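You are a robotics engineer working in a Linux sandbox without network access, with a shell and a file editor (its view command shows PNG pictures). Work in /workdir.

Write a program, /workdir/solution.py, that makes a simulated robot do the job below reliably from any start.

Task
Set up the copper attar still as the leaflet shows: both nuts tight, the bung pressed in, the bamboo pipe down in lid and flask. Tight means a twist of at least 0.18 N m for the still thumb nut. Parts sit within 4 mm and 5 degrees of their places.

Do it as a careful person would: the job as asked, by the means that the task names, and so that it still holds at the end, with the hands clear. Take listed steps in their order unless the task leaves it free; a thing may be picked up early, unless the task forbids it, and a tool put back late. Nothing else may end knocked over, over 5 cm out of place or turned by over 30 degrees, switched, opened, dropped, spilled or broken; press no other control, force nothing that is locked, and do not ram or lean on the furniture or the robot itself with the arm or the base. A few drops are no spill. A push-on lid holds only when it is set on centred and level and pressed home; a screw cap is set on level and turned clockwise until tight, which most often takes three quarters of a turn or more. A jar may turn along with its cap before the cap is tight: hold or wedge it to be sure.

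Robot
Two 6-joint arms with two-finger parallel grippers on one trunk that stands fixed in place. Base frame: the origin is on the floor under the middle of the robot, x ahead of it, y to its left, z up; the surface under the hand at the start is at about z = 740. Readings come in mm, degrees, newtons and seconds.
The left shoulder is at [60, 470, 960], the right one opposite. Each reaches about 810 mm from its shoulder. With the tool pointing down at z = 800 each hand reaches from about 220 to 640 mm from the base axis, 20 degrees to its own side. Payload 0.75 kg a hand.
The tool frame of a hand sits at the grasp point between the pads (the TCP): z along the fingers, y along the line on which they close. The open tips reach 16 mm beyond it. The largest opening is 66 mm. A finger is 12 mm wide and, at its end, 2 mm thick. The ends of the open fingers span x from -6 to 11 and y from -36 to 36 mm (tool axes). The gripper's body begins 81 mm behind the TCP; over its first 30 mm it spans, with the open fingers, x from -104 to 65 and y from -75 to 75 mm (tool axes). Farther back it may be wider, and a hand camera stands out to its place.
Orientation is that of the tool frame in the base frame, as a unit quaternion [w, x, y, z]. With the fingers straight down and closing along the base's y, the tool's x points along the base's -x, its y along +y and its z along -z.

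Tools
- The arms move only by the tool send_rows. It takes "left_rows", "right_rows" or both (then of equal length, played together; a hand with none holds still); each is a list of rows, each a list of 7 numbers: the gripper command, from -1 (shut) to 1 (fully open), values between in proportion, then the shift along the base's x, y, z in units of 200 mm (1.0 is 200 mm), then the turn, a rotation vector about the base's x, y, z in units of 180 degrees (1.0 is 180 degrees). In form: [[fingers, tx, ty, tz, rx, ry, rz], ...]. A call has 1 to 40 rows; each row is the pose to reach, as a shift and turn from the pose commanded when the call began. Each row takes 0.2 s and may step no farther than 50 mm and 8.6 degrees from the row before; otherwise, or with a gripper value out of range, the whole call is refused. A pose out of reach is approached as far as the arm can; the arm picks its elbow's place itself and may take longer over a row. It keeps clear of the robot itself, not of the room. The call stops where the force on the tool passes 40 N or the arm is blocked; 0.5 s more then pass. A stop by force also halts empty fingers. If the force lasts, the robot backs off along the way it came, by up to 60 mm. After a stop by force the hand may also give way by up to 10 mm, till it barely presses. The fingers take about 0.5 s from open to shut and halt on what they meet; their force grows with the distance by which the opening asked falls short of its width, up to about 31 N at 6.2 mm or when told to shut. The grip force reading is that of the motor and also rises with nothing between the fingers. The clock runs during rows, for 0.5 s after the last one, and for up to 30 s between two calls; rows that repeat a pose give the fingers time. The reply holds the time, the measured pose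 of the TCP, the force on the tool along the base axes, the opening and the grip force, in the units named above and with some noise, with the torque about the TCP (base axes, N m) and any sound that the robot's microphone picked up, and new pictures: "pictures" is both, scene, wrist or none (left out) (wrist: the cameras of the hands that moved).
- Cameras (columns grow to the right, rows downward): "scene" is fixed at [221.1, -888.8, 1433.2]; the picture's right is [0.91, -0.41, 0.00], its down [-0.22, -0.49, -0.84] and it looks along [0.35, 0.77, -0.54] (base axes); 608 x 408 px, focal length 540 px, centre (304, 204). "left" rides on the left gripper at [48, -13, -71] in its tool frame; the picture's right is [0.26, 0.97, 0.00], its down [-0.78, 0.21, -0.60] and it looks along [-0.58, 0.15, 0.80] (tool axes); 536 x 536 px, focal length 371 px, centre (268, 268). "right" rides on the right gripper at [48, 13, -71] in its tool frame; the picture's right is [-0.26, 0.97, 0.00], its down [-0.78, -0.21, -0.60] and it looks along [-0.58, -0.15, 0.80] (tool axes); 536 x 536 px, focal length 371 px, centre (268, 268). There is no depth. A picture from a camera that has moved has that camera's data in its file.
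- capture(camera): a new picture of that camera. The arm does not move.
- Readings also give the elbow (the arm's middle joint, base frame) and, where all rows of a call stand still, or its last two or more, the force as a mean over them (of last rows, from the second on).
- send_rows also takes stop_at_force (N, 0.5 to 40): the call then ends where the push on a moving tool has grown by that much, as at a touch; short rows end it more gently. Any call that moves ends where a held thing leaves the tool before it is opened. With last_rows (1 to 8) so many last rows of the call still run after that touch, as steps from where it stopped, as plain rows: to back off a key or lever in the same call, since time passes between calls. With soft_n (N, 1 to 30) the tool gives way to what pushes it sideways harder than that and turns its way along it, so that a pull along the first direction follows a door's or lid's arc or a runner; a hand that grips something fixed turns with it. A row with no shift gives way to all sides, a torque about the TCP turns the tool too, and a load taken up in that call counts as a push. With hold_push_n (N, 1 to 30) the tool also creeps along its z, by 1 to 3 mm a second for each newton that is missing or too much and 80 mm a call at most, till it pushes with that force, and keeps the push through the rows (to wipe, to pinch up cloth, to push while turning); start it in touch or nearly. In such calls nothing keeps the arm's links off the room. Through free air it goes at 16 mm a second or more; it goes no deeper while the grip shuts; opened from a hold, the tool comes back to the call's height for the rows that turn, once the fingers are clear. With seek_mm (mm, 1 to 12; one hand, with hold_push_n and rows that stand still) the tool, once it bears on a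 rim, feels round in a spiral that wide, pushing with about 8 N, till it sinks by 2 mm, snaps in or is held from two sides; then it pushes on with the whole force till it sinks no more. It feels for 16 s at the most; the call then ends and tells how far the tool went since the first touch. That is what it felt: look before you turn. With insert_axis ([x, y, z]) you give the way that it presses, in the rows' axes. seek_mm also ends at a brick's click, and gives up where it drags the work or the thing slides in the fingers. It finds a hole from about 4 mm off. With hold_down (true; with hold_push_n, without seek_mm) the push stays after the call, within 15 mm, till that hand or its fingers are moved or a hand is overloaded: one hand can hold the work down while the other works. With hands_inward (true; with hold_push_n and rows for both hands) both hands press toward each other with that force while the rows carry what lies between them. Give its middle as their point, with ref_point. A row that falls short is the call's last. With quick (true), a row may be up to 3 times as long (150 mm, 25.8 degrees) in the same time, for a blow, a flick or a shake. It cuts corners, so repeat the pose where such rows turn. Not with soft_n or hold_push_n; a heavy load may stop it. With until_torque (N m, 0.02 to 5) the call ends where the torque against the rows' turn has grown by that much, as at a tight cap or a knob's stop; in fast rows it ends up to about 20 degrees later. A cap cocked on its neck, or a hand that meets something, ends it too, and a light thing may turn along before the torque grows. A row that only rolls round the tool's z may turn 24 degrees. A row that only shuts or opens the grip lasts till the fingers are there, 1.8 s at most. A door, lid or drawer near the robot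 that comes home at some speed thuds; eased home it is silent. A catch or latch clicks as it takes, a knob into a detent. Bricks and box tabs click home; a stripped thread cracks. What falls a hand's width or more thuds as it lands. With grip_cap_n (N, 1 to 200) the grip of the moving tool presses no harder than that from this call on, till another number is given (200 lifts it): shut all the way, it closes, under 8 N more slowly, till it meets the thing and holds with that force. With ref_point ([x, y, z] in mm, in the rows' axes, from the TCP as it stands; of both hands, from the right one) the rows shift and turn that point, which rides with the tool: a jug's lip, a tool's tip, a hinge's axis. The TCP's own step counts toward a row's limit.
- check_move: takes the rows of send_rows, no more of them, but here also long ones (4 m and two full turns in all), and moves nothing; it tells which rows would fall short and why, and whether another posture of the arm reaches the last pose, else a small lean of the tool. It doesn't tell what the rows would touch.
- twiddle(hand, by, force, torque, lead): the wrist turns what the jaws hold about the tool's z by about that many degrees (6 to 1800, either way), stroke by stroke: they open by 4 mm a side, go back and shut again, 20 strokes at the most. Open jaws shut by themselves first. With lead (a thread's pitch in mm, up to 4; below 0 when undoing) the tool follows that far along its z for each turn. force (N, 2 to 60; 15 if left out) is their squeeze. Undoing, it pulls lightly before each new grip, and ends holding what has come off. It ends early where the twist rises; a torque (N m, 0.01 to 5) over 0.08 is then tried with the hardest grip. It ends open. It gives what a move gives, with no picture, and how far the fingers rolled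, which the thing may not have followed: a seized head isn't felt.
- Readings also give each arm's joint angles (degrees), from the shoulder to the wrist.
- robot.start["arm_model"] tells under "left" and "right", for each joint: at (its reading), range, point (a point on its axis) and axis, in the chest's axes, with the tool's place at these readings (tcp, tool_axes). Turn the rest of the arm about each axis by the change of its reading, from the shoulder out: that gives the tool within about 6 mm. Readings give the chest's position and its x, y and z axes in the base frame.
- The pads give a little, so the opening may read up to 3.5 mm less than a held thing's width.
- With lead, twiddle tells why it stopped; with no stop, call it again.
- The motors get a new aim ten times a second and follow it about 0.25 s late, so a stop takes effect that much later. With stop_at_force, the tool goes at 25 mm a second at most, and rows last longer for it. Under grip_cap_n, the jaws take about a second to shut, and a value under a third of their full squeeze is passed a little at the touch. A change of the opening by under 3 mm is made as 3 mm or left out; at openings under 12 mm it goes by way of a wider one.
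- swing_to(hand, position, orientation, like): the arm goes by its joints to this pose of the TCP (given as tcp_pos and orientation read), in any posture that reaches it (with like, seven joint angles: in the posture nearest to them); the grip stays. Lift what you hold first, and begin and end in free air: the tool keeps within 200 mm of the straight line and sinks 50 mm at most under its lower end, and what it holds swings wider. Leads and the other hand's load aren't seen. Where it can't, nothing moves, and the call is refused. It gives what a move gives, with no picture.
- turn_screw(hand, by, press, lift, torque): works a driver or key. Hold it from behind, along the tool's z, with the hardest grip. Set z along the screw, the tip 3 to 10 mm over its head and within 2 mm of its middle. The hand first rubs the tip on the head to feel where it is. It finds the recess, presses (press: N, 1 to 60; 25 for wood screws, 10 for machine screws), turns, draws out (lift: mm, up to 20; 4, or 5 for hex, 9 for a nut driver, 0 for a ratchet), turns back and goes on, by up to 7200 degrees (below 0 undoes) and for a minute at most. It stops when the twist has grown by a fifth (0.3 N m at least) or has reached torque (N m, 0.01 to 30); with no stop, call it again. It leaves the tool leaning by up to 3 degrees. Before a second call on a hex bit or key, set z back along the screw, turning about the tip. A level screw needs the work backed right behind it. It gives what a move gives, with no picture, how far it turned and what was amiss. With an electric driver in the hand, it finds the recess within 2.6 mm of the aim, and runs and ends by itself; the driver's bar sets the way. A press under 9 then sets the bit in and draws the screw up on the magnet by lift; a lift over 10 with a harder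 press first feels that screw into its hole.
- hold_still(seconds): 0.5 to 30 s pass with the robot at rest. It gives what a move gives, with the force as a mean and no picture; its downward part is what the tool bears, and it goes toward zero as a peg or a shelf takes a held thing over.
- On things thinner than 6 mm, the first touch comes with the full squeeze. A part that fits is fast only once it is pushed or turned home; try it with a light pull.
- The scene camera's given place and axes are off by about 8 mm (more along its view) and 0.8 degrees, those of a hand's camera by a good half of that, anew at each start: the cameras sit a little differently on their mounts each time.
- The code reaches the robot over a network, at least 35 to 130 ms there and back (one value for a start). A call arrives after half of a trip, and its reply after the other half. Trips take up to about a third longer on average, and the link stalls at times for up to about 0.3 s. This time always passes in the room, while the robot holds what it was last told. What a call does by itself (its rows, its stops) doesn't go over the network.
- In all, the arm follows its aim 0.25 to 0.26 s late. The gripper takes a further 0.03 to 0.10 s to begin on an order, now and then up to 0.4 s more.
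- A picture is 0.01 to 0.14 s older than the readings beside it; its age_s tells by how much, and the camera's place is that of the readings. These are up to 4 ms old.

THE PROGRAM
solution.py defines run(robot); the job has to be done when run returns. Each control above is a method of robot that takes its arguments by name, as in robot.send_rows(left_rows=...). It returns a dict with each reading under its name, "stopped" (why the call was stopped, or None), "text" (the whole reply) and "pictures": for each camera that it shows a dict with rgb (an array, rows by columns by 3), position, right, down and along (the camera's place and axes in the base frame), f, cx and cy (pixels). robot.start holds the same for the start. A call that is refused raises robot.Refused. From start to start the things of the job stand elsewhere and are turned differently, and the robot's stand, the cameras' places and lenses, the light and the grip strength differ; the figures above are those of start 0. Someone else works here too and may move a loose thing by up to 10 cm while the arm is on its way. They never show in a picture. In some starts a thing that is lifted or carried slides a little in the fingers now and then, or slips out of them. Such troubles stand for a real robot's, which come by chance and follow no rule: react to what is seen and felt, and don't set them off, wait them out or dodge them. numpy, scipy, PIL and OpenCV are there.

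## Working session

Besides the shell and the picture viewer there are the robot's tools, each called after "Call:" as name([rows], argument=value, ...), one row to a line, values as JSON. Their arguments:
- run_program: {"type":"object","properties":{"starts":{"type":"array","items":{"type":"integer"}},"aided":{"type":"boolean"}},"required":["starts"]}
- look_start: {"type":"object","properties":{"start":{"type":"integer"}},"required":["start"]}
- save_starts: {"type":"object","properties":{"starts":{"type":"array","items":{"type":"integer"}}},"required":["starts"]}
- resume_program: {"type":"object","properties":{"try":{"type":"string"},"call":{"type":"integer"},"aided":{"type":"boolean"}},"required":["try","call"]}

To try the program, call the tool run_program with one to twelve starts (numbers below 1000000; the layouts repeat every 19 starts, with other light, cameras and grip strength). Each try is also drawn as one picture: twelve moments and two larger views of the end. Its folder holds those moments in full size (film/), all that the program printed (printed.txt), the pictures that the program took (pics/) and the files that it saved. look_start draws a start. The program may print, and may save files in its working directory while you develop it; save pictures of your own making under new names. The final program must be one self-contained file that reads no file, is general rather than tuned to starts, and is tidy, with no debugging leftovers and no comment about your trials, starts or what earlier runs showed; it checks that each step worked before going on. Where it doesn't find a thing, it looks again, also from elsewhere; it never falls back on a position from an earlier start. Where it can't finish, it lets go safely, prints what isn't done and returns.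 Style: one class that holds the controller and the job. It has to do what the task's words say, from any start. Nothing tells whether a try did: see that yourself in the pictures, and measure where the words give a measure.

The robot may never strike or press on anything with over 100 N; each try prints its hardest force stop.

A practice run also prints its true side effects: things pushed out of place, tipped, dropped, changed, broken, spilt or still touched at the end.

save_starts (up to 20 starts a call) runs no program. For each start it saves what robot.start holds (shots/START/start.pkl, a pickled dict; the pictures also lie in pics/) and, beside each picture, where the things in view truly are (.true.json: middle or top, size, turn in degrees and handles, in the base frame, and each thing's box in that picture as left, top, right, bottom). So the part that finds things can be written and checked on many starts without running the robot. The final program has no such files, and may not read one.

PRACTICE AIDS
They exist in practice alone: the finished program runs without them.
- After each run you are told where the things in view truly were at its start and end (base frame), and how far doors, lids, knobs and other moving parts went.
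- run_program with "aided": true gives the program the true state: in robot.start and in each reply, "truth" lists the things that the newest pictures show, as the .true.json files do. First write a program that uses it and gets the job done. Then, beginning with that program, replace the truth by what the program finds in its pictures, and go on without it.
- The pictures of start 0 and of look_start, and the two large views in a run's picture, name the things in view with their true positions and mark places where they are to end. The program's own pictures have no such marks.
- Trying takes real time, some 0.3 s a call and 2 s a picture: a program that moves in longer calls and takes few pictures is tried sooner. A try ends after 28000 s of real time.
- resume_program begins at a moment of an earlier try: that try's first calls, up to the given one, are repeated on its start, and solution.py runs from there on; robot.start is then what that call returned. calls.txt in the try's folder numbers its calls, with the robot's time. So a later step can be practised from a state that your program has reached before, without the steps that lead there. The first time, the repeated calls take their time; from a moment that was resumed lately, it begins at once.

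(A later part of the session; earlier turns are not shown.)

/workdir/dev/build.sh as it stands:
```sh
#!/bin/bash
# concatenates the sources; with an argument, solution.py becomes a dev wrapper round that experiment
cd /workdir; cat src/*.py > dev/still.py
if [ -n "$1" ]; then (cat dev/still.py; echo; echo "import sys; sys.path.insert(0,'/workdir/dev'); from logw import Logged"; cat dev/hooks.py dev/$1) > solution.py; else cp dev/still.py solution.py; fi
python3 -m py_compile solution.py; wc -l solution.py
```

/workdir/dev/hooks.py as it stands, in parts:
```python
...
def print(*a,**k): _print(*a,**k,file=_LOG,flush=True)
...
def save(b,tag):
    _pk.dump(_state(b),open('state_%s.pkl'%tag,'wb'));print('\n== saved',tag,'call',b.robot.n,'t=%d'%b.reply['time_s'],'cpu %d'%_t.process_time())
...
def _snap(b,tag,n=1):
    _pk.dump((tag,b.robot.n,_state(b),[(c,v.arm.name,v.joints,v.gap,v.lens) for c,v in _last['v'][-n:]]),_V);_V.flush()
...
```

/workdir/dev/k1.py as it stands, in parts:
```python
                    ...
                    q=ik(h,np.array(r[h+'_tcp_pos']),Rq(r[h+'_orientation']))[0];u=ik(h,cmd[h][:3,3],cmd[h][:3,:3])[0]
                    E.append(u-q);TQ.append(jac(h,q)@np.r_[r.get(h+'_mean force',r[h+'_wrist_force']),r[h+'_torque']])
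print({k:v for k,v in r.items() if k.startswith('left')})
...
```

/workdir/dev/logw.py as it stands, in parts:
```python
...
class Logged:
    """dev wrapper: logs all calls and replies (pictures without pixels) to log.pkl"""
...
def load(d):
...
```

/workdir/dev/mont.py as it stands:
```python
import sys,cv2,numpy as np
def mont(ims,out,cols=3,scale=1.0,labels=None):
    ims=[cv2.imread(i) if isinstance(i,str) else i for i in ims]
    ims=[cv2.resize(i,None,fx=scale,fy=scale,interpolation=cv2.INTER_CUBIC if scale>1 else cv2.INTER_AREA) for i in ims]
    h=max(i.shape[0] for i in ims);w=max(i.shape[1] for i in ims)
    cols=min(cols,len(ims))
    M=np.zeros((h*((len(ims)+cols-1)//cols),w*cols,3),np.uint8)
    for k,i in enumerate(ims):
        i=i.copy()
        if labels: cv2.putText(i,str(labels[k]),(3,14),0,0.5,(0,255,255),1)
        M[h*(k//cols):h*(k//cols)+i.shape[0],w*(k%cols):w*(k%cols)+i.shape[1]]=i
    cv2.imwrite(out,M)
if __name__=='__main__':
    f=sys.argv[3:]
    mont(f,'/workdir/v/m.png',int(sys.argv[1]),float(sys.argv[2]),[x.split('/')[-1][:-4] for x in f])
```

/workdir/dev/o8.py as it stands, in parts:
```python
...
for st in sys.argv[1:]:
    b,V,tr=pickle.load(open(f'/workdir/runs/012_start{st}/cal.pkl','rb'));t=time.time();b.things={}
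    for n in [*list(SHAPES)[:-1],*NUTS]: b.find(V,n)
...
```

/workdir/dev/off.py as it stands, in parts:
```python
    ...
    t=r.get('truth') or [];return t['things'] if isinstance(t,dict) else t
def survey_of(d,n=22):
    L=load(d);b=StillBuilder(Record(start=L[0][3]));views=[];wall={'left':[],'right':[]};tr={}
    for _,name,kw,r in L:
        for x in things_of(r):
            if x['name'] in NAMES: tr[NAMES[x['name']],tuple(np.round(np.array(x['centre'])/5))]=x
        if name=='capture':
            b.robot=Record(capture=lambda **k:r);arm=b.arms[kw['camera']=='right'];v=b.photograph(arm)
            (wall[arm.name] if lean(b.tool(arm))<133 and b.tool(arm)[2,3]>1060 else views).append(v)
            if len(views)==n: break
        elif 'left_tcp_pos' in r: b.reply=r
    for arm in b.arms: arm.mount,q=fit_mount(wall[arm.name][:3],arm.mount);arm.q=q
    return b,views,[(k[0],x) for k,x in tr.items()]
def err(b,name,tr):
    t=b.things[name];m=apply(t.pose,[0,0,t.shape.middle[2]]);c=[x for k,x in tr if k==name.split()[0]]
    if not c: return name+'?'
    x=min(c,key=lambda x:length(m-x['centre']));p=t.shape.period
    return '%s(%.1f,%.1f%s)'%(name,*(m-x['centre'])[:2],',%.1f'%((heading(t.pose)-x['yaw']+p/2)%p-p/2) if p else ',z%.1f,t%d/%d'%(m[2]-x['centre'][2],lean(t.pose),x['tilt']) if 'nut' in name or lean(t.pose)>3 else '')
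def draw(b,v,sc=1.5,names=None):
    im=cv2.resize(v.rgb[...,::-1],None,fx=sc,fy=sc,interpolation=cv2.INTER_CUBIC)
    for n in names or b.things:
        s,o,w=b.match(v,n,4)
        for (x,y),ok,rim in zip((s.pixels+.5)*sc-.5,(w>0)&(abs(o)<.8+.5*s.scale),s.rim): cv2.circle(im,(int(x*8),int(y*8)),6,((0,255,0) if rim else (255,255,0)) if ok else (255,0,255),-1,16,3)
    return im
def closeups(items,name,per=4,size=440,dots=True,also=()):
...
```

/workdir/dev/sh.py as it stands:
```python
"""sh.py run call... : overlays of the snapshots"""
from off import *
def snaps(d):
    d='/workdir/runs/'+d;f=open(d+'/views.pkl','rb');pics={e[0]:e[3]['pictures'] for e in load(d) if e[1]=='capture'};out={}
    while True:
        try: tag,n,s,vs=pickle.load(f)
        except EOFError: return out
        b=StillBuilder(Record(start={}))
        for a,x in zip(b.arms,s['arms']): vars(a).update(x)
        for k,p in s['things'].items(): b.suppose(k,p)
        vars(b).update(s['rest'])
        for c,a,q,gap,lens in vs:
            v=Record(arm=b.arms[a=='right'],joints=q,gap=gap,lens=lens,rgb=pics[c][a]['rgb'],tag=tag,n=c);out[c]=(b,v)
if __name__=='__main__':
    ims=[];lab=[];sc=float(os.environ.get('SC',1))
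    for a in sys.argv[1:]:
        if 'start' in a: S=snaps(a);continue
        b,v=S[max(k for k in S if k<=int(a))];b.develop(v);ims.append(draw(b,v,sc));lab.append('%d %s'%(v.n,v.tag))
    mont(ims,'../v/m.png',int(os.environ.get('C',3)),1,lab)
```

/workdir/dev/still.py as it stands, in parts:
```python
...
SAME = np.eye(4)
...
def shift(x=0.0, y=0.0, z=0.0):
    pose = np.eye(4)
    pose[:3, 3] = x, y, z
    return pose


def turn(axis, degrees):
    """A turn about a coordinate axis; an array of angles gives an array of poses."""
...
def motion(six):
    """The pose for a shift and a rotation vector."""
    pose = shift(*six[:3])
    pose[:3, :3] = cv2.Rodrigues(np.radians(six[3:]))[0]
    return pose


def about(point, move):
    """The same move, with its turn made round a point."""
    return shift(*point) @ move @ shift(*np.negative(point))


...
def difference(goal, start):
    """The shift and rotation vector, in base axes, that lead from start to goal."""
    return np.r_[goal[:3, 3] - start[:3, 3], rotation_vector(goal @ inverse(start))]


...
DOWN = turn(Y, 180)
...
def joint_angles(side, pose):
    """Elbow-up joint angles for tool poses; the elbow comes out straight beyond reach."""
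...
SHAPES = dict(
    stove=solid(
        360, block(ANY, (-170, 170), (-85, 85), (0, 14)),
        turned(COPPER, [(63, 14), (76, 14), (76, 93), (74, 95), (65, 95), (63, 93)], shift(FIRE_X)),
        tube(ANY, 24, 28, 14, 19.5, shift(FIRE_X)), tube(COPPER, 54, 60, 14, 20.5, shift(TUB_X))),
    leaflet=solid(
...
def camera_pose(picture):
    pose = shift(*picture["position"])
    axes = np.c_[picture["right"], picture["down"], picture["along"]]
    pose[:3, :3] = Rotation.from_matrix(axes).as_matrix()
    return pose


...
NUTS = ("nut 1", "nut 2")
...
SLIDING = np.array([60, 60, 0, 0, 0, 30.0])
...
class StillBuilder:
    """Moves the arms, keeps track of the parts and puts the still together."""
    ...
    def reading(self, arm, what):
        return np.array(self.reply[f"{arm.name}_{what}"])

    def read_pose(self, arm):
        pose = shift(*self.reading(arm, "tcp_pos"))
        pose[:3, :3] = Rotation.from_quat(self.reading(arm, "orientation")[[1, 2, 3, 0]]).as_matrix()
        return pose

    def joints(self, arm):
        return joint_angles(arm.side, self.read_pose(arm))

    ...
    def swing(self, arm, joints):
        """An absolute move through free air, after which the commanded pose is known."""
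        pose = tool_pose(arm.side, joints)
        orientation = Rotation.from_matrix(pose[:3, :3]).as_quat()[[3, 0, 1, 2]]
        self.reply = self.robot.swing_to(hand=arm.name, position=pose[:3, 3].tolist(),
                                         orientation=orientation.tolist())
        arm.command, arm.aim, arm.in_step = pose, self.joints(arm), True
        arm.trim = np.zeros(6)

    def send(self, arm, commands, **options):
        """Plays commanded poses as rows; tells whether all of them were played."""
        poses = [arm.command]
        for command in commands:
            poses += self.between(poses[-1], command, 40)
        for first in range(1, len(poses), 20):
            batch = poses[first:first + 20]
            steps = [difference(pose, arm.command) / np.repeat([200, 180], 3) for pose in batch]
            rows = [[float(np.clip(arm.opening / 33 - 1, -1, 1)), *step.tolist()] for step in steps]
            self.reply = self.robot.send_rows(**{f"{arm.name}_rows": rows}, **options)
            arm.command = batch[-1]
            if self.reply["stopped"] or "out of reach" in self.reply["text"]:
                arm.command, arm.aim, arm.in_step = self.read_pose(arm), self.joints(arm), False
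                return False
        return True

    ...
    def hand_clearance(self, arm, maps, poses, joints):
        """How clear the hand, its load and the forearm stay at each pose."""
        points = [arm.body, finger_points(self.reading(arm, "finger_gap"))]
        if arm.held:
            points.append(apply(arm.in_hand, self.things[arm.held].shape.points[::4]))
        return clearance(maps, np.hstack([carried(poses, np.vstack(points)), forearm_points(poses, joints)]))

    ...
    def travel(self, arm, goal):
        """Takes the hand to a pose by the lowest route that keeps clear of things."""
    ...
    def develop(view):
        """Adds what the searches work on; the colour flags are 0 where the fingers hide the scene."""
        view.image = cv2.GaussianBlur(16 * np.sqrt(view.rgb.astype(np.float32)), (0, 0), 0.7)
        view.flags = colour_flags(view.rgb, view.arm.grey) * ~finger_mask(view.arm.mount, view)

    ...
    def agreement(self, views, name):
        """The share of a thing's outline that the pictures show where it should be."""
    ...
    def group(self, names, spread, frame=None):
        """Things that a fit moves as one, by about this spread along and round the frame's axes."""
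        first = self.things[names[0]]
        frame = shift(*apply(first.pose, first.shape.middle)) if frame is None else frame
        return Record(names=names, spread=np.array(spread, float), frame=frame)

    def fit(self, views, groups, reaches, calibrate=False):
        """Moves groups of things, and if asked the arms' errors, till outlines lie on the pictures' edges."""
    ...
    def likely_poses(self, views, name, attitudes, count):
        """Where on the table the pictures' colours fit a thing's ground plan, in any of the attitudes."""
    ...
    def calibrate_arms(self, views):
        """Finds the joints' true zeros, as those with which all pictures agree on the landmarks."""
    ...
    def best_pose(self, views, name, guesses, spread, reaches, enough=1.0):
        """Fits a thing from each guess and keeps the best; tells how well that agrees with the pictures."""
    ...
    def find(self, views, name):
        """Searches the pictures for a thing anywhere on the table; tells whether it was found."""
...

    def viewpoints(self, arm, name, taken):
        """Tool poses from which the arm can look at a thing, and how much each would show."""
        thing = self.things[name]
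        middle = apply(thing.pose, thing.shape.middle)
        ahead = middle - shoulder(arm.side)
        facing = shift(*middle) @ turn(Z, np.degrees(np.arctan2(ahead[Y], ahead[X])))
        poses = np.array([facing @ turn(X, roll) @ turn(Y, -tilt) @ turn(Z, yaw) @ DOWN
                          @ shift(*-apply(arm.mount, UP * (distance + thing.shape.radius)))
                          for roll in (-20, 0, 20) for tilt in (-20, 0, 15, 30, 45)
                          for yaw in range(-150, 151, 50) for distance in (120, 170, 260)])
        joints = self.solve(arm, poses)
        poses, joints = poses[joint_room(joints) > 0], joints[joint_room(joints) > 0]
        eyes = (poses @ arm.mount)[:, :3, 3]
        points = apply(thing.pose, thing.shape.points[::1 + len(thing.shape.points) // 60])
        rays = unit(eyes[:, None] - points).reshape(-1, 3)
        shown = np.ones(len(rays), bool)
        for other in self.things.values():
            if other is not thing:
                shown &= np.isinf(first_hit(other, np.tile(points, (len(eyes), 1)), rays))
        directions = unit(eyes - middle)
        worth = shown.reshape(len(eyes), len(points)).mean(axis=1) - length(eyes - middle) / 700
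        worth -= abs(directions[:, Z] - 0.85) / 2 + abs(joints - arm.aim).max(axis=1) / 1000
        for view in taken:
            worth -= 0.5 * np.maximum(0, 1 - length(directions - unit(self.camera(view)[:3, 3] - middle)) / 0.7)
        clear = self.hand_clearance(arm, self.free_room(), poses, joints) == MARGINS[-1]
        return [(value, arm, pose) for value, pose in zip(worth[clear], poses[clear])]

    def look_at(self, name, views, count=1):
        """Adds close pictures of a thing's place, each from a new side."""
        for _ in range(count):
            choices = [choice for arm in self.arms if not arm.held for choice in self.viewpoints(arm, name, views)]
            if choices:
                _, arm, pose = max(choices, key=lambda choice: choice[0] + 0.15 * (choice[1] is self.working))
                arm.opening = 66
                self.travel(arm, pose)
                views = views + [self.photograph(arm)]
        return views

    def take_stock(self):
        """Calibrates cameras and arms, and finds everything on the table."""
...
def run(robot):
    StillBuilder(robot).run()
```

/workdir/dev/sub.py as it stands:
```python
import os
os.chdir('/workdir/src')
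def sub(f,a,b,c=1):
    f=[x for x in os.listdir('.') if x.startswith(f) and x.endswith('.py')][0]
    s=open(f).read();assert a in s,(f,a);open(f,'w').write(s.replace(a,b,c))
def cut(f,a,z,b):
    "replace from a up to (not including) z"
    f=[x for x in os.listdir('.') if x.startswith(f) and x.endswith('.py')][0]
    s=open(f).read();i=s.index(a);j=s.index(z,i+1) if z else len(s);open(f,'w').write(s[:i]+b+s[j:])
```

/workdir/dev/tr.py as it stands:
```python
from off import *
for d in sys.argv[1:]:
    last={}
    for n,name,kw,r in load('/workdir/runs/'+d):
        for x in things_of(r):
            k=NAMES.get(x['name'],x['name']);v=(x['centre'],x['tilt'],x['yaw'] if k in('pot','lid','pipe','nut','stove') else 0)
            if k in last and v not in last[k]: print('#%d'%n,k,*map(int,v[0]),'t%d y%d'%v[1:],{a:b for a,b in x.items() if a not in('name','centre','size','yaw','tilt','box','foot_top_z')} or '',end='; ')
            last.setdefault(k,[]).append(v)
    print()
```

View /workdir/v/m.png

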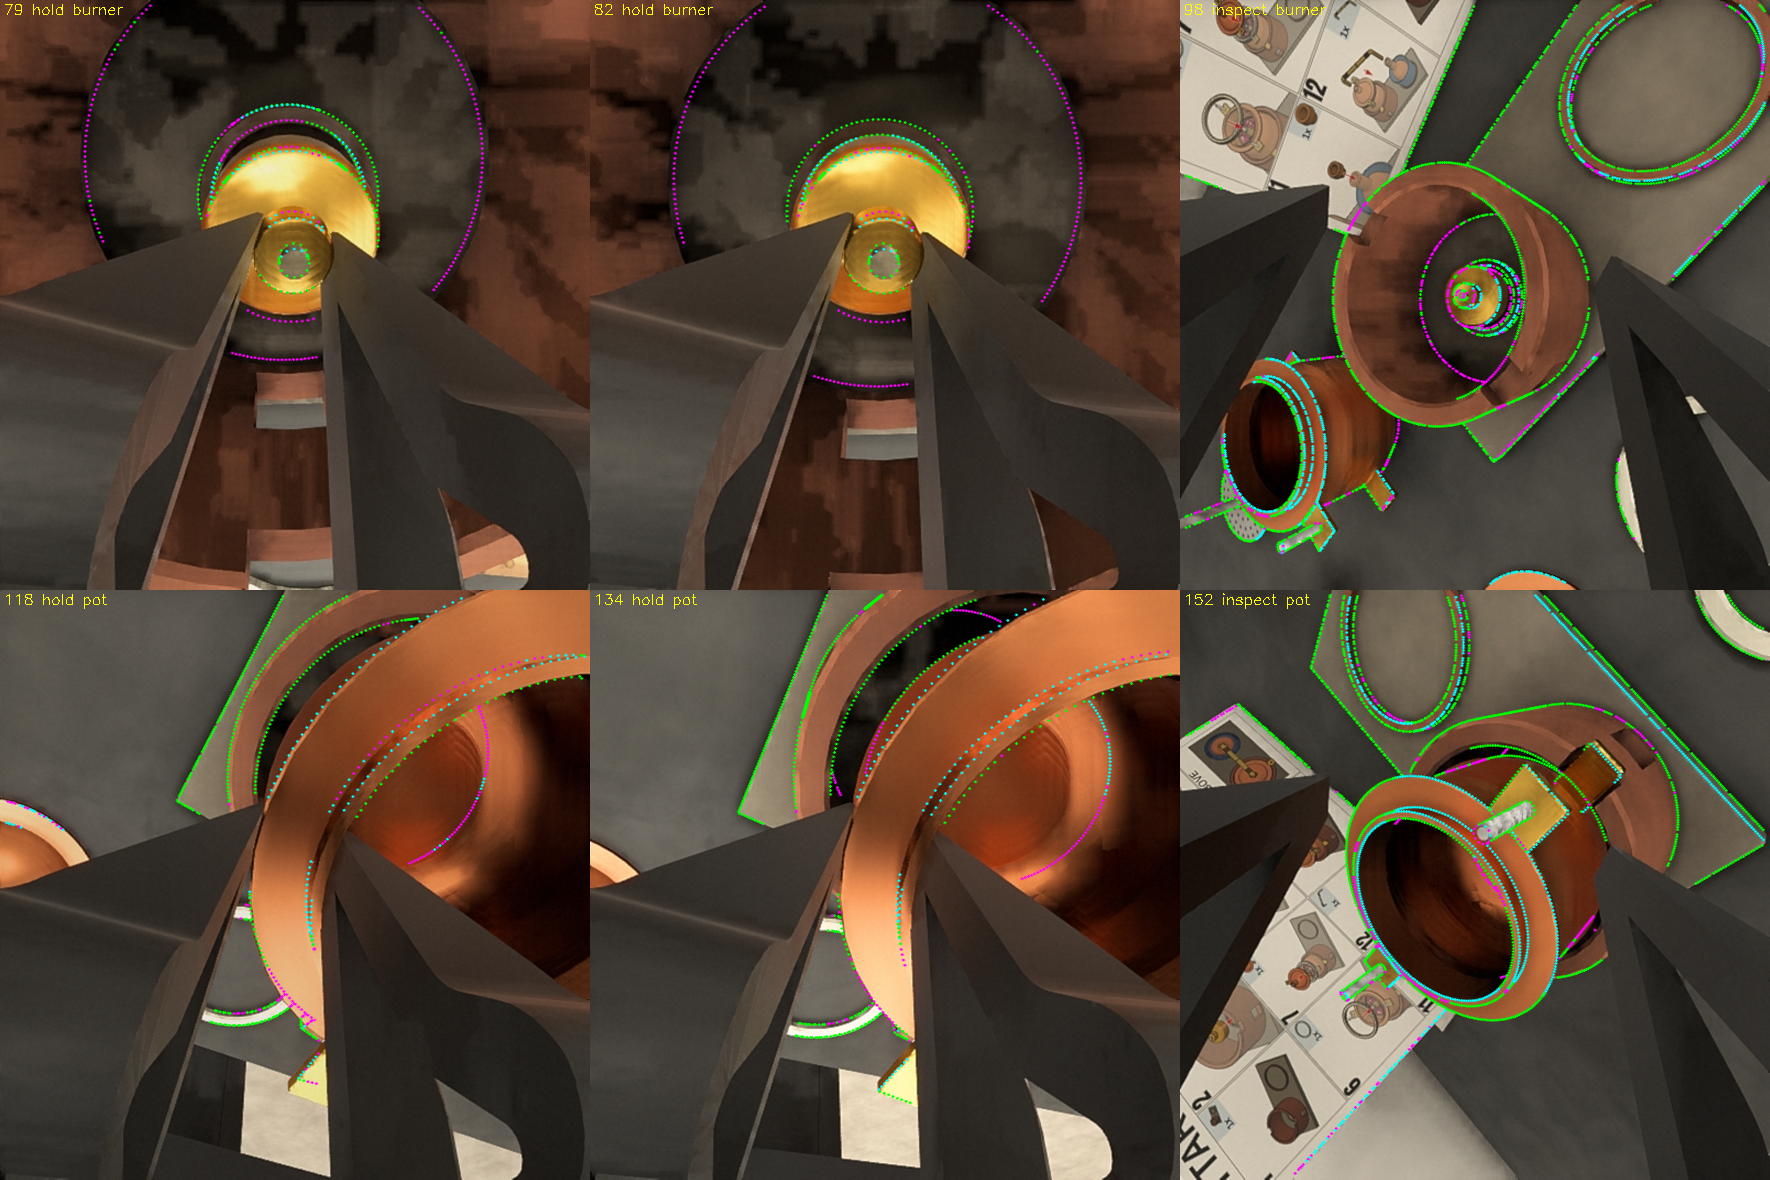

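```bash
cd /workdir/dev && export OMP_NUM_THREADS=1 && cat > j1.py <<'E'
from off import *
np.set_printoptions(suppress=True,linewidth=200,precision=2)
d,a0,a1=sys.argv[1],int(sys.argv[2]),int(sys.argv[3])
cmd={};prev={}
for n,name,kw,r in load('/workdir/runs/'+d):
    b=StillBuilder(Record(start=r))
    for arm in b.arms:
        h=arm.name
        if name=='swing_to' and kw['hand']==h:
            P=shift(*kw['position']);P[:3,:3]=Rotation.from_quat(np.array(kw['orientation'])[[1,2,3,0]]).as_matrix();cmd[h]=P
        elif name=='send_rows' and h+'_rows' in kw and h in cmd:
            w=np.array(kw[h+'_rows'][-1][1:])*np.repeat([200,180],3);cmd[h]=about(cmd[h][:3,3],motion(w))@cmd[h]
            q=b.joints(arm);c=joint_angles(arm.side,cmd[h])
            if a0<=n<=a1: print(n,h[0],len(kw[h+'_rows']),'dq',q-prev[h],'q-c',q-c,'F',b.reading(arm,'wrist_force'),'g',b.reading(arm,'finger_gap'))
            prev[h]=q
E
python3 j1.py 013_start0 105 145
```

```text
105 l 2 dq [ 0.    0.31  0.08  0.4  -0.46 -0.02] q-c [-0.27  0.48  0.38  0.08 -0.3  -0.  ] F [ 1.8 -0.6  2.5] g 29.1
106 l 7 dq [ 0.03 -0.04 -0.24 -0.34  0.66  0.25] q-c [-0.26  0.45  1.17 -0.1  -0.28 -0.34] F [-9.9  2.3  1.6] g 29.1
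107 l 3 dq [ 0.01  0.01  0.02  0.25 -0.16  0.01] q-c [-0.25  0.46  1.19  0.14 -0.44 -0.33] F [-6.5  1.8  0.8] g 18.0
108 l 3 dq [-0.01  0.16 -0.42 -0.32  0.64  0.21] q-c [-0.25  0.61  0.78 -0.18  0.2  -0.12] F [-9.5  2.1 -0.2] g 15.2
109 l 10 dq [ 0.05 -2.42 -1.88 -0.4   5.59  0.83] q-c [-0.19  2.87  1.52  0.13  0.1  -0.11] F [ 0.1 -0.7 -9.8] g 15.2
111 l 19 dq [-18.6    8.71 -29.09   1.11  20.93 -10.9 ] q-c [-0.02  3.09  0.01  0.01  0.78  0.47] F [ 12.8 -10.7  -2.1] g 15.2
113 l 3 dq [ 0.07  0.26  1.25 -0.55 -1.27 -0.08] q-c [-0.35  1.07  0.63  0.14  0.29 -0.14] F [-0.4 -0.7 -1.5] g 15.2
114 l 7 dq [ 0.57 -0.54 -0.02  0.12 -0.47  0.21] q-c [-0.24  0.86  1.87 -0.16 -0.16 -0.4 ] F [-12.5   8.   -6.7] g 15.2
115 l 7 dq [-0.03  0.31 -0.66 -0.01  0.5   0.15] q-c [-0.17  1.15  1.35 -0.19  0.34 -0.2 ] F [-9.7  7.2 -5.3] g 15.2
116 l 7 dq [-0.13 -0.51  1.06  0.02 -1.04 -0.01] q-c [-0.21  0.74  2.29 -0.19 -0.51 -0.1 ] F [-12.6   9.5  -7.1] g 15.2
117 l 7 dq [-0.19  0.15 -0.61  0.2   0.51 -0.48] q-c [-0.36  0.79  1.98 -0.01 -0.22 -0.47] F [-12.9   9.2  -7.3] g 15.2
119 l 5 dq [ 2.13 -1.77  3.89 -5.26 -4.58  5.42] q-c [-0.37  3.04  0.73  0.29  0.14 -0.33] F [ 14.4 -11.6  -4.2] g 15.2
120 l 7 dq [ 0.25 -0.65 -0.33 -0.35  0.41  0.44] q-c [-0.2   1.14  1.33 -0.25  0.25  0.06] F [-13.8   7.5  -7.5] g 15.2
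121 l 7 dq [-0.19 -0.08  0.5   0.41 -0.25 -0.6 ] q-c [-0.33  1.01  1.65  0.09  0.17 -0.39] F [-13.6   8.7  -6.9] g 15.2
122 l 7 dq [ 0.1   0.11 -0.11 -0.27 -0.06  0.13] q-c [-0.26  1.03  1.56 -0.09  0.17 -0.35] F [-13.2   9.2  -7.2] g 15.2
123 l 7 dq [ 0.01  0.05  0.07  0.07 -0.06  0.22] q-c [-0.23  1.05  1.61 -0.04  0.15 -0.17] F [-12.5   8.1  -6.4] g 15.2
124 l 7 dq [-0.12  0.36 -0.72  0.11  0.44 -0.12] q-c [-0.33  1.39  0.9   0.07  0.61 -0.24] F [-13.4   9.2  -6.3] g 15.2
125 l 7 dq [ 0.2  -0.2   0.43 -0.29 -0.3   0.22] q-c [-0.16  1.31  1.04 -0.16  0.5  -0.01] F [-12.9   8.3  -7.2] g 15.2
126 l 3 dq [ 0.03  0.06  1.57  0.34 -1.65  0.01] q-c [-0.13  1.3   0.78  0.16  0.05  0.13] F [ 3.3 -3.  -1.7] g 15.2
127 l 3 dq [-0.   -0.03  0.45  0.03 -0.42 -0.26] q-c [-0.14  1.18  0.44  0.18  0.52  0.  ] F [ 1.6 -0.8 -1.7] g 15.2
128 l 3 dq [-0.01  0.05  0.55 -0.01 -0.77  0.07] q-c [-0.15  1.12  0.24  0.17  0.61  0.21] F [ 1.1 -0.5 -1.6] g 15.2
129 l 3 dq [-0.01  0.02  0.99  0.02 -1.02 -0.06] q-c [-0.16  1.02  0.51  0.17  0.45  0.27] F [ 0.7 -1.3 -1.1] g 15.2
130 l 3 dq [ 0.    0.28  0.63  0.01 -0.91 -0.05] q-c [-0.16  1.15  0.45  0.18  0.38  0.35] F [ 1.5 -0.4 -1.7] g 15.2
131 l 3 dq [ 0.    0.19  0.39  0.01 -0.58 -0.03] q-c [-0.15  1.2   0.31  0.18  0.46  0.42] F [ 1.6 -0.8 -1.3] g 15.2
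132 l 2 dq [ 0.    0.    0.01  0.   -0.02 -0.  ] q-c [-0.15  1.2   0.32  0.18  0.45  0.42] F [ 2.1 -0.7 -1.2] g 15.2
133 l 7 dq [-0.11 -0.06  0.11 -0.48  0.14 -0.  ] q-c [-0.17  1.15  1.43 -0.17  0.17 -0.04] F [-11.    7.7  -5.9] g 15.2
135 l 5 dq [-2.31  3.09 -5.76  4.8   6.06 -5.15] q-c [-0.04  0.41  2.02  0.01 -0.66  0.28] F [-11.1   8.6  -4.1] g 15.2
136 l 7 dq [ 0.06  1.05 -1.75  0.02  1.56  0.54] q-c [-0.73  0.91  0.76 -0.05  0.31 -0.24] F [-12.7   7.9  -2. ] g 14.9
137 l 7 dq [ 0.29 -0.26  0.6  -0.5  -0.51 -0.04] q-c [-0.55  0.75  0.94 -0.58  0.09 -0.21] F [-12.4   6.9  -2.8] g 14.9
138 l 7 dq [ 0.06  0.34  0.66  0.66 -0.02 -0.1 ] q-c [-0.49  1.09  1.41 -0.16  0.15 -0.25] F [-11.3   7.8  -4.5] g 14.9
139 l 7 dq [ 0.14 -0.09 -0.28 -0.1  -0.04  0.07] q-c [-0.32  1.13  1.21 -0.22  0.19 -0.17] F [-7.1  6.6 -4.8] g 14.9
140 l 7 dq [-0.07 -0.21  0.43  0.09 -0.29 -0.  ] q-c [-0.31  1.01  1.61 -0.14 -0.05 -0.13] F [-12.4   8.2  -4.6] g 14.9
141 l 7 dq [ 0.14  0.06 -0.36 -0.1   0.21  0.07] q-c [-0.12  1.08  1.39 -0.21  0.1  -0.02] F [-11.    8.1  -5.1] g 14.9
142 l 3 dq [-0.04  0.14  0.85  0.1  -1.08  0.15] q-c [-0.16  1.08  0.53 -0.13  0.16  0.51] F [-2.3  1.9 -2. ] g 14.9
143 l 3 dq [ 0.03  0.14  0.17 -0.15 -0.63 -0.12] q-c [-0.13  1.07  0.03 -0.3   0.35  0.76] F [ 4.8 -3.9  3.5] g 14.9
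144 l 3 dq [-0.01 -0.08  0.38  0.21 -0.6  -0.47] q-c [-0.14  0.81 -0.22 -0.12  0.55  0.65] F [ 6.3 -4.4  8.4] g 14.9
145 l 3 dq [ 0.01 -0.03  0.4  -0.07 -0.29 -0.02] q-c [-0.14  0.78  0.19 -0.19  0.26  0.63] F [-5.4  3.9  0.3] g 18.9
```

```bash
cd /workdir/dev && export OMP_NUM_THREADS=1 && cat > cu.py <<'E'
"""cu.py run... part... : close-ups from the snapshots (not the held ones unless H=1)"""
from sh import *
items=[];ims=[]
for a in sys.argv[1:]:
    if 'start' in a:
        for b,v in snaps(a).values():
            if ('hold' in v.tag)==bool(os.environ.get('H')): b.develop(v);items.append((b,v))
    else: ims+=closeups(items,a,int(os.environ.get('N',4)),dots=not os.environ.get('P'))
mont(ims,'../v/m.png',4,1)
E
python3 cu.py 013_start0 013_start11 burner sieve pot
```

```text
(no output)
```

View /workdir/v/m.png

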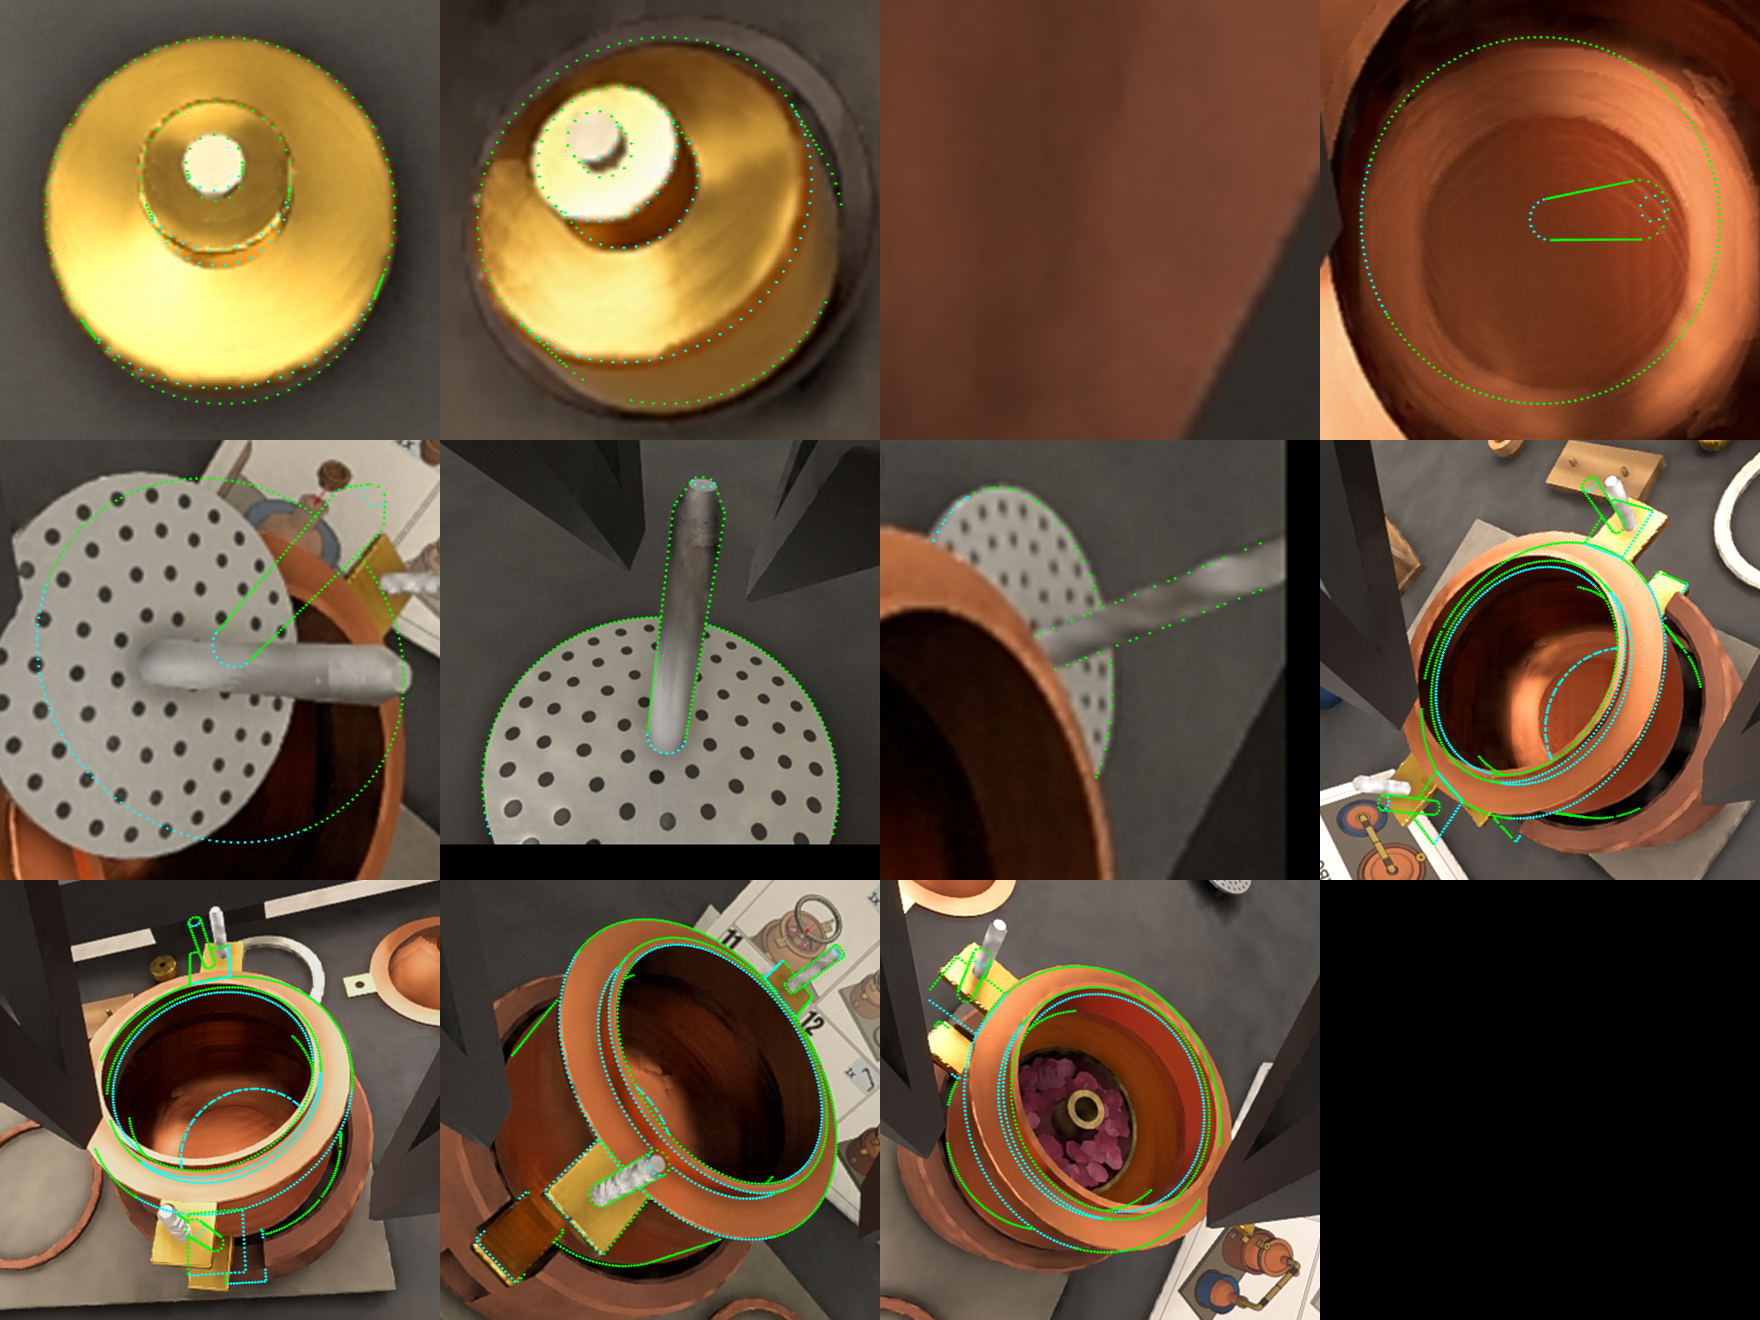

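```bash
cd /workdir/dev && export OMP_NUM_THREADS=1 && cat > e1.py <<'E'
from sub import *
sub('g_','def viewpoints(self, arm, name, taken):','def viewpoints(self, arm, name, taken, elevation):')
sub('g_','for roll in (-20, 0, 20) for tilt in (-20, 0, 15, 30, 45)','for roll in (-20, 0, 20) for tilt in (-20, 0, 15, 30, 45)')
sub('g_','worth -= abs(directions[:, Z] - 0.85) / 2 + abs(joints - arm.aim).max(axis=1) / 1000','worth -= abs(directions[:, Z] - np.sin(np.radians(elevation))) + abs(joints - arm.aim).max(axis=1) / 1000')
sub('g_','def look_at(self, name, views, count=1):','def look_at(self, name, views, count=1, elevation=55):')
sub('g_','self.viewpoints(arm, name, views)]','self.viewpoints(arm, name, views, elevation)]')
E
python3 e1.py; cat > x_b.py <<'E'
def run(robot):
    b=StillBuilder(Logged(robot));V=b.take_stock()
    arm=b.arms[0]
    b.travel(arm,shift(400,200,1000)@DOWN);first=True
    for yaw in (0,90,-90,170):
      for z in (760,860,1000):
        out=[]
        for y in (-60,0,60,120,180,240):
            P=[shift(x,y,z)@turn(Z,yaw-60)@DOWN for x in range(380,60,-10)]
            rows=[[1.]+(difference(p,arm.command)/np.repeat([200,180],3)).tolist() for p in P]
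            r=b.robot.check_move(left_rows=rows)
            if first: print(r['text']);first=False
    for n in ('burner','sieve','pot','basket','lid','ring','stove','nut 1','bung','tub','flask','pipe'):
        v=b.look_at(n,[],3,15)+b.look_at(n,[],1,70);b.fit(v,[b.group([n],SLIDING)],(4,3));_snap(b,n,4)
    save(b,'end')
E
./build.sh x_b.py
```

```text
1365 solution.py
```

Call:
run_program(starts=[19], aided=true)

```text
start 19: the program crashed; ended at 210 s after 160 calls; force stops 0; side effects: none; picture: runs/014_start19/film.png
truly, at the start (base frame, mm): clay stove middle [548.0, 5.0, 787.0], turned -93.0 degrees; spirit burner middle [315.0, 437.0, 757.0], turned -21.0 degrees; still pot middle [592.0, 264.0, 800.0], turned -90.0 degrees; steam sieve middle [640.0, 437.0, 785.0], turned 104.0 degrees; petal basket middle [467.0, 431.0, 770.0], turned -102.0 degrees; sealing ring middle [360.0, 85.0, 744.0], turned -90.0 degrees; still lid middle [355.0, 260.0, 766.0], turned -5.0 degrees; cooling tub middle [542.0, -304.0, 772.0], turned -97.0 degrees; receiver flask middle [712.0, -442.0, 802.0], turned -157.0 degrees; bamboo pipe middle [424.0, -362.0, 811.0], turned -87.0 degrees; still thumb nut middle [387.0, -152.0, 748.0], turned 92.0 degrees; still thumb nut middle [366.0, -94.0, 748.0], turned 32.0 degrees; cork bung middle [392.0, -216.0, 752.0], turned -98.0 degrees; nut holder middle [342.0, -46.0, 750.0], turned -105.0 degrees; pipe holder middle [424.0, -362.0, 782.0], turned -87.0 degrees
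truly, at the end (base frame, mm): clay stove middle [548.0, 5.0, 787.0], turned -93.0 degrees; still pot middle [595.0, 262.0, 800.0], turned -94.0 degrees; steam sieve middle [640.0, 437.0, 785.0], turned 104.0 degrees; petal basket middle [467.0, 431.0, 770.0], turned -102.0 degrees; sealing ring middle [360.0, 85.0, 744.0], turned -90.0 degrees; cooling tub middle [542.0, -304.0, 772.0], turned -97.0 degrees; receiver flask middle [712.0, -442.0, 802.0], turned -157.0 degrees; bamboo pipe middle [424.0, -362.0, 811.0], turned -87.0 degrees; still thumb nut middle [387.0, -152.0, 748.0], turned 92.0 degrees; still thumb nut middle [366.0, -94.0, 748.0], turned 32.0 degrees; cork bung middle [392.0, -216.0, 752.0], turned -98.0 degrees; pipe holder middle [424.0, -362.0, 782.0], turned -87.0 degrees
Traceback (most recent call last):
  File "solution.py", line 1364, in run
    v=b.look_at(n,[],3,15)+b.look_at(n,[],1,70);b.fit(v,[b.group([n],SLIDING)],(4,3));_snap(b,n,4)
      ~~~~~~~~~^^^^^^^^^^^
  File "solution.py", line 1115, in look_at
    choices = [choice for arm in self.arms if not arm.held for choice in self.viewpoints(arm, name, views, elevation)]
                                                                         ~~~~~~~~~~~~~~~^^^^^^^^^^^^^^^^^^^^^^^^^^^^^
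  File "solution.py", line 1087, in viewpoints
    thing = self.things[name]
            ~~~~~~~~~~~^^^^^^
KeyError: 'pot'
```

```bash
cd /workdir/dev && export OMP_NUM_THREADS=1 && cat ../runs/014_start19/dev.txt | cut -c1-600; python3 tr.py 014_start19 | cut -c1-600; cat > j2.py <<'E'
from off import *
import re
k=0
for n,name,kw,r in load('/workdir/runs/014_start19'):
    if name=='check_move':
        if k%6==0: print('\nyaw',(0,90,-90,170)[k//18],'z',(760,860,1000)[k//6%3],end=': ')
        k+=1;s=str(r.get('left hand would fall short'))
        if k in(2,20): print(s)
        print(re.findall(r'\d+',s)[:1],'B' if 'body' in s else '',end=' ')
E
python3 j2.py
```

```text
left hand would fall short: row 1, 2, 3, 4, 15, 16, 17, 18, 19, 20, 21, 22, 23, 24, 25, 26, 27, 28, 29, 30, 31, 32 (row 1: joint 2 at its end (1 is at the shoulder); short by 29.0 mm and 5.0 degrees; no clear posture reaches the last pose from here)
#0 nut 366 -94 748 t0 y32 ; #72 burner 311 365 757 t0 y0 ; #84 pot 594 263 800 t0 y-94 ; #86 pot 595 262 800 t0 y-94 ; 

yaw 0 z 760: ['1']  row 15, 16, 17, 18, 19, 20, 21, 22, 23, 24, 25, 26, 27, 28, 29, 30, 31, 32 (row 15: the arm would meet the robot's body; short by 10.0 mm and 0.0 degrees; no clear posture reaches the last pose from here)
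['15'] B ['15'] B ['15'] B ['15'] B ['15'] B 
yaw 0 z 860: ['1']  []  []  []  []  []  
yaw 0 z 1000: ['1']  ['1']  []  []  []  []  
yaw 90 z 760: ['1']  row 17, 18, 19, 20, 21, 22, 23, 24, 25, 26, 27, 28, 29, 30, 31, 32 (row 17: the arm would meet the robot's body; short by 11.0 mm and 0.0 degrees; no clear posture reaches the last pose from here)
['17'] B ['17'] B ['17'] B ['17'] B ['17'] B 
yaw 90 z 860: ['1']  []  []  []  []  []  
yaw 90 z 1000: ['1']  ['1']  []  []  []  []  
yaw -90 z 760: ['1']  ['17'] B ['17'] B ['17'] B ['17'] B ['17'] B 
yaw -90 z 860: ['1']  []  []  []  []  []  
yaw -90 z 1000: ['1']  ['1']  []  []  []  []  
yaw 170 z 760: ['1']  ['14']  ['14'] B ['14'] B ['14'] B ['14'] B 
yaw 170 z 860: ['1']  ['13']  ['16']  ['19']  ['21']  ['24']  
yaw 170 z 1000: ['1']  ['1']  ['16']  ['18']  ['21']  ['24']  
```

```bash
cd /workdir/dev && export OMP_NUM_THREADS=1 && cat > o1.py <<'E'
"""o1.py runs... : offline stock-taking; caches (b,views,truth) in cal.pkl"""
from off import *
for d in sys.argv[1:]:
    d='/workdir/runs/'+d;t0=time.time()
    b,V,tr=survey_of(d);b.calibrate_arms(V);print(d[-8:],[round(a.q,2) for a in b.arms],[a.grey for a in b.arms],' '.join(err(b,n,tr) for n in b.things))
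    b.things={}
    for n in [n for n in SHAPES if n!='nut']: b.find(V,n) or print('MISSING',n)
    b.fit(V,[b.group([n],SLIDING) for n in b.things],(6,4,3),calibrate=True)
    for n in NUTS: b.find(V,n) or print('MISSING',n)
    print('  ',' '.join(err(b,n,tr)+'%.2f'%b.agreement(V,n) for n in b.things),'%.0fs'%(time.time()-t0))
    b.robot=None;pickle.dump((b,V,tr),open(d+'/cal.pkl','wb'))
E
python3 o1.py 014_start19; cat > o2.py <<'E'
from off import *
b,V,tr=pickle.load(open('/workdir/runs/%s/cal.pkl'%sys.argv[1],'rb'))
mont([draw(b,V[int(k)],1) for k in sys.argv[2:]],'../v/m.png',3,1)
E
python3 o2.py 014_start19 10 13 14
```

```text
_start19 [np.float64(1.0), np.float64(1.0)] [array([91., 87., 82.]), array([89., 91., 90.])] stove(-0.6,5.8,1.5) lid(-1.9,4.2,0.7) pot(-2.5,7.4,2.3) tub(1.8,5.6) flask(3.2,6.5) basket(-3.3,5.3) ring(-1.3,4.7)
   stove(-0.2,6.7,0.6)0.87 leaflet(0.8,8.3,0.9)0.91 pot(-2.4,7.1,0.6)0.77 lid(-2.6,4.9,0.3)0.83 tub(2.4,5.9)0.89 flask(3.8,6.9)0.87 basket(-3.2,6.1)0.81 ring(-0.8,5.0)0.86 rack(3.0,4.6,0.8)0.78 pipe(2.9,4.4,0.8)0.80 sieve(-3.3,7.5)0.86 holder(0.2,4.4,0.2)0.89 burner(-3.4,5.2)0.89 bung(1.2,4.6)0.94 nut 1(0.8,4.6,z-0.6,t0/0)0.84 nut 2(1.1,4.7,z-0.3,t0/0)0.84 34s
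```

View /workdir/v/m.png

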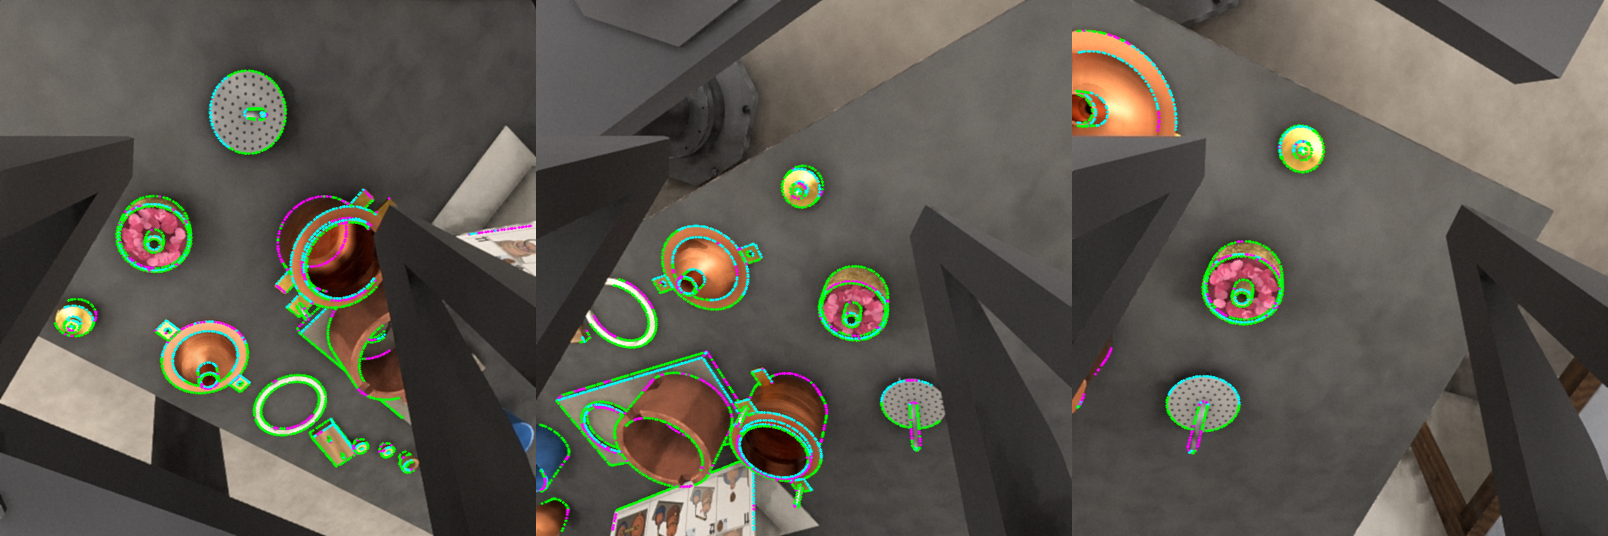

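```bash
cd /workdir/dev && export OMP_NUM_THREADS=1 && cat > j3.py <<'E'
from sh import *
np.set_printoptions(suppress=True,linewidth=200,precision=2)
b0,V,tr=pickle.load(open('/workdir/runs/014_start19/cal.pkl','rb'))
S=snaps('014_start19');b,v=S[min(S)]
print(' '.join(err(b,n,tr) for n in b.things))
for a,c in zip(b.arms,b0.arms): print(a.error,a.grey,'\n',c.error,difference(a.mount,c.mount))
P=b0.things['pot'].pose
b0.things={k:b0.things[k] for k in('stove','leaflet')}
for g in b0.likely_poses(V,'pot',[SAME],8): print(difference(g,P),b0.best_pose(V,'pot',[g],SLIDING,(8,4)))
E
python3 j3.py
```

```text
stove(-0.2,6.7,0.6) leaflet(0.8,8.3,0.9) lid(-2.6,4.9,0.3) tub(2.4,5.9) flask(3.8,6.9) basket(-3.2,6.1) ring(-0.9,5.0) rack(3.0,4.6,0.8) pipe(2.9,4.4,0.8) sieve(-3.3,7.4) holder(0.2,4.4,0.2) burner(-3.5,5.1) bung(1.2,4.6) nut 1(0.7,4.6,z-0.6,t0/0) nut 2(1.1,4.8,z-0.3,t0/0)
[ 0.57  0.1  -0.53 -0.43  1.66  0.24 -0.52  3.44 -1.35  0.03  0.08  0.01 -0.03 -0.25  0.1   0.11  0.24  0.  ] [90. 86. 81.] 
 [ 0.56  0.12 -0.57 -0.42  1.68  0.25 -0.53  3.45 -1.31  0.04  0.08  0.01  0.01 -0.22  0.08  0.12  0.24  0.  ] [ 0.  0.  0. -0. -0.  0.]
[-1.11  0.19  0.21  5.25 -1.27 -0.89  0.5  -3.47  1.28  0.16 -0.37 -0.01  0.09 -0.12  0.63 -0.05  0.26 -0.03] [89. 91. 90.] 
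 [-1.11  0.19  0.21  5.25 -1.27 -0.89  0.49 -3.49  1.21  0.17 -0.37 -0.01  0.08 -0.13  0.62 -0.05  0.26 -0.03] [ 0.  0.  0. -0.  0.  0.]
[-1.56  0.87  0.    0.    0.   -0.57] 0.7689949101612803
[ -33.56 -187.13    0.      0.      0.     34.43] 0.146889070196114
[-25.56 -51.13   0.     0.     0.   -45.57] 0.2154809816322208
[-17.56  40.87   0.     0.     0.    34.43] 0.17300436269307864
[-69.56 -75.13   0.     0.     0.   -85.57] 0.20714471721786892
[-61.56  68.87   0.     0.     0.    79.43] 0.17781071106849156
[-41.56  64.87   0.     0.     0.    64.43] 0.15789473684210525
[-165.56 -603.13    0.      0.      0.    -85.57] 0.06075446724023825
```

```bash
cd /workdir/dev && export OMP_NUM_THREADS=1 && sed -i 's/def survey_of(d,n=22)/def survey_of(d,n=20)/' off.py && python3 o1.py 014_start19
```

```text
_start19 [np.float64(1.0), np.float64(1.0)] [array([90., 86., 81.]), array([89., 91., 90.])] stove(-0.5,5.9,1.5) lid(-1.6,3.2,0.8) pot(-2.4,8.1,2.8) tub(2.2,5.7) flask(3.3,6.4) basket(-3.1,5.4) ring(-0.9,4.9)
MISSING pot
   stove(-0.2,6.7,0.6)0.86 leaflet(0.8,8.3,0.9)0.91 lid(-2.6,4.9,0.3)0.84 tub(2.4,5.9)0.89 flask(3.8,6.9)0.86 basket(-3.2,6.1)0.82 ring(-0.9,5.0)0.86 rack(3.0,4.6,0.8)0.77 pipe(2.9,4.4,0.8)0.79 sieve(-3.3,7.4)0.76 holder(0.2,4.4,0.2)0.89 burner(-3.4,5.1)0.89 bung(1.2,4.6)0.94 nut 1(0.7,4.6,z-0.6,t0/0)0.85 nut 2(1.1,4.8,z-0.3,t0/0)0.84 35s
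```

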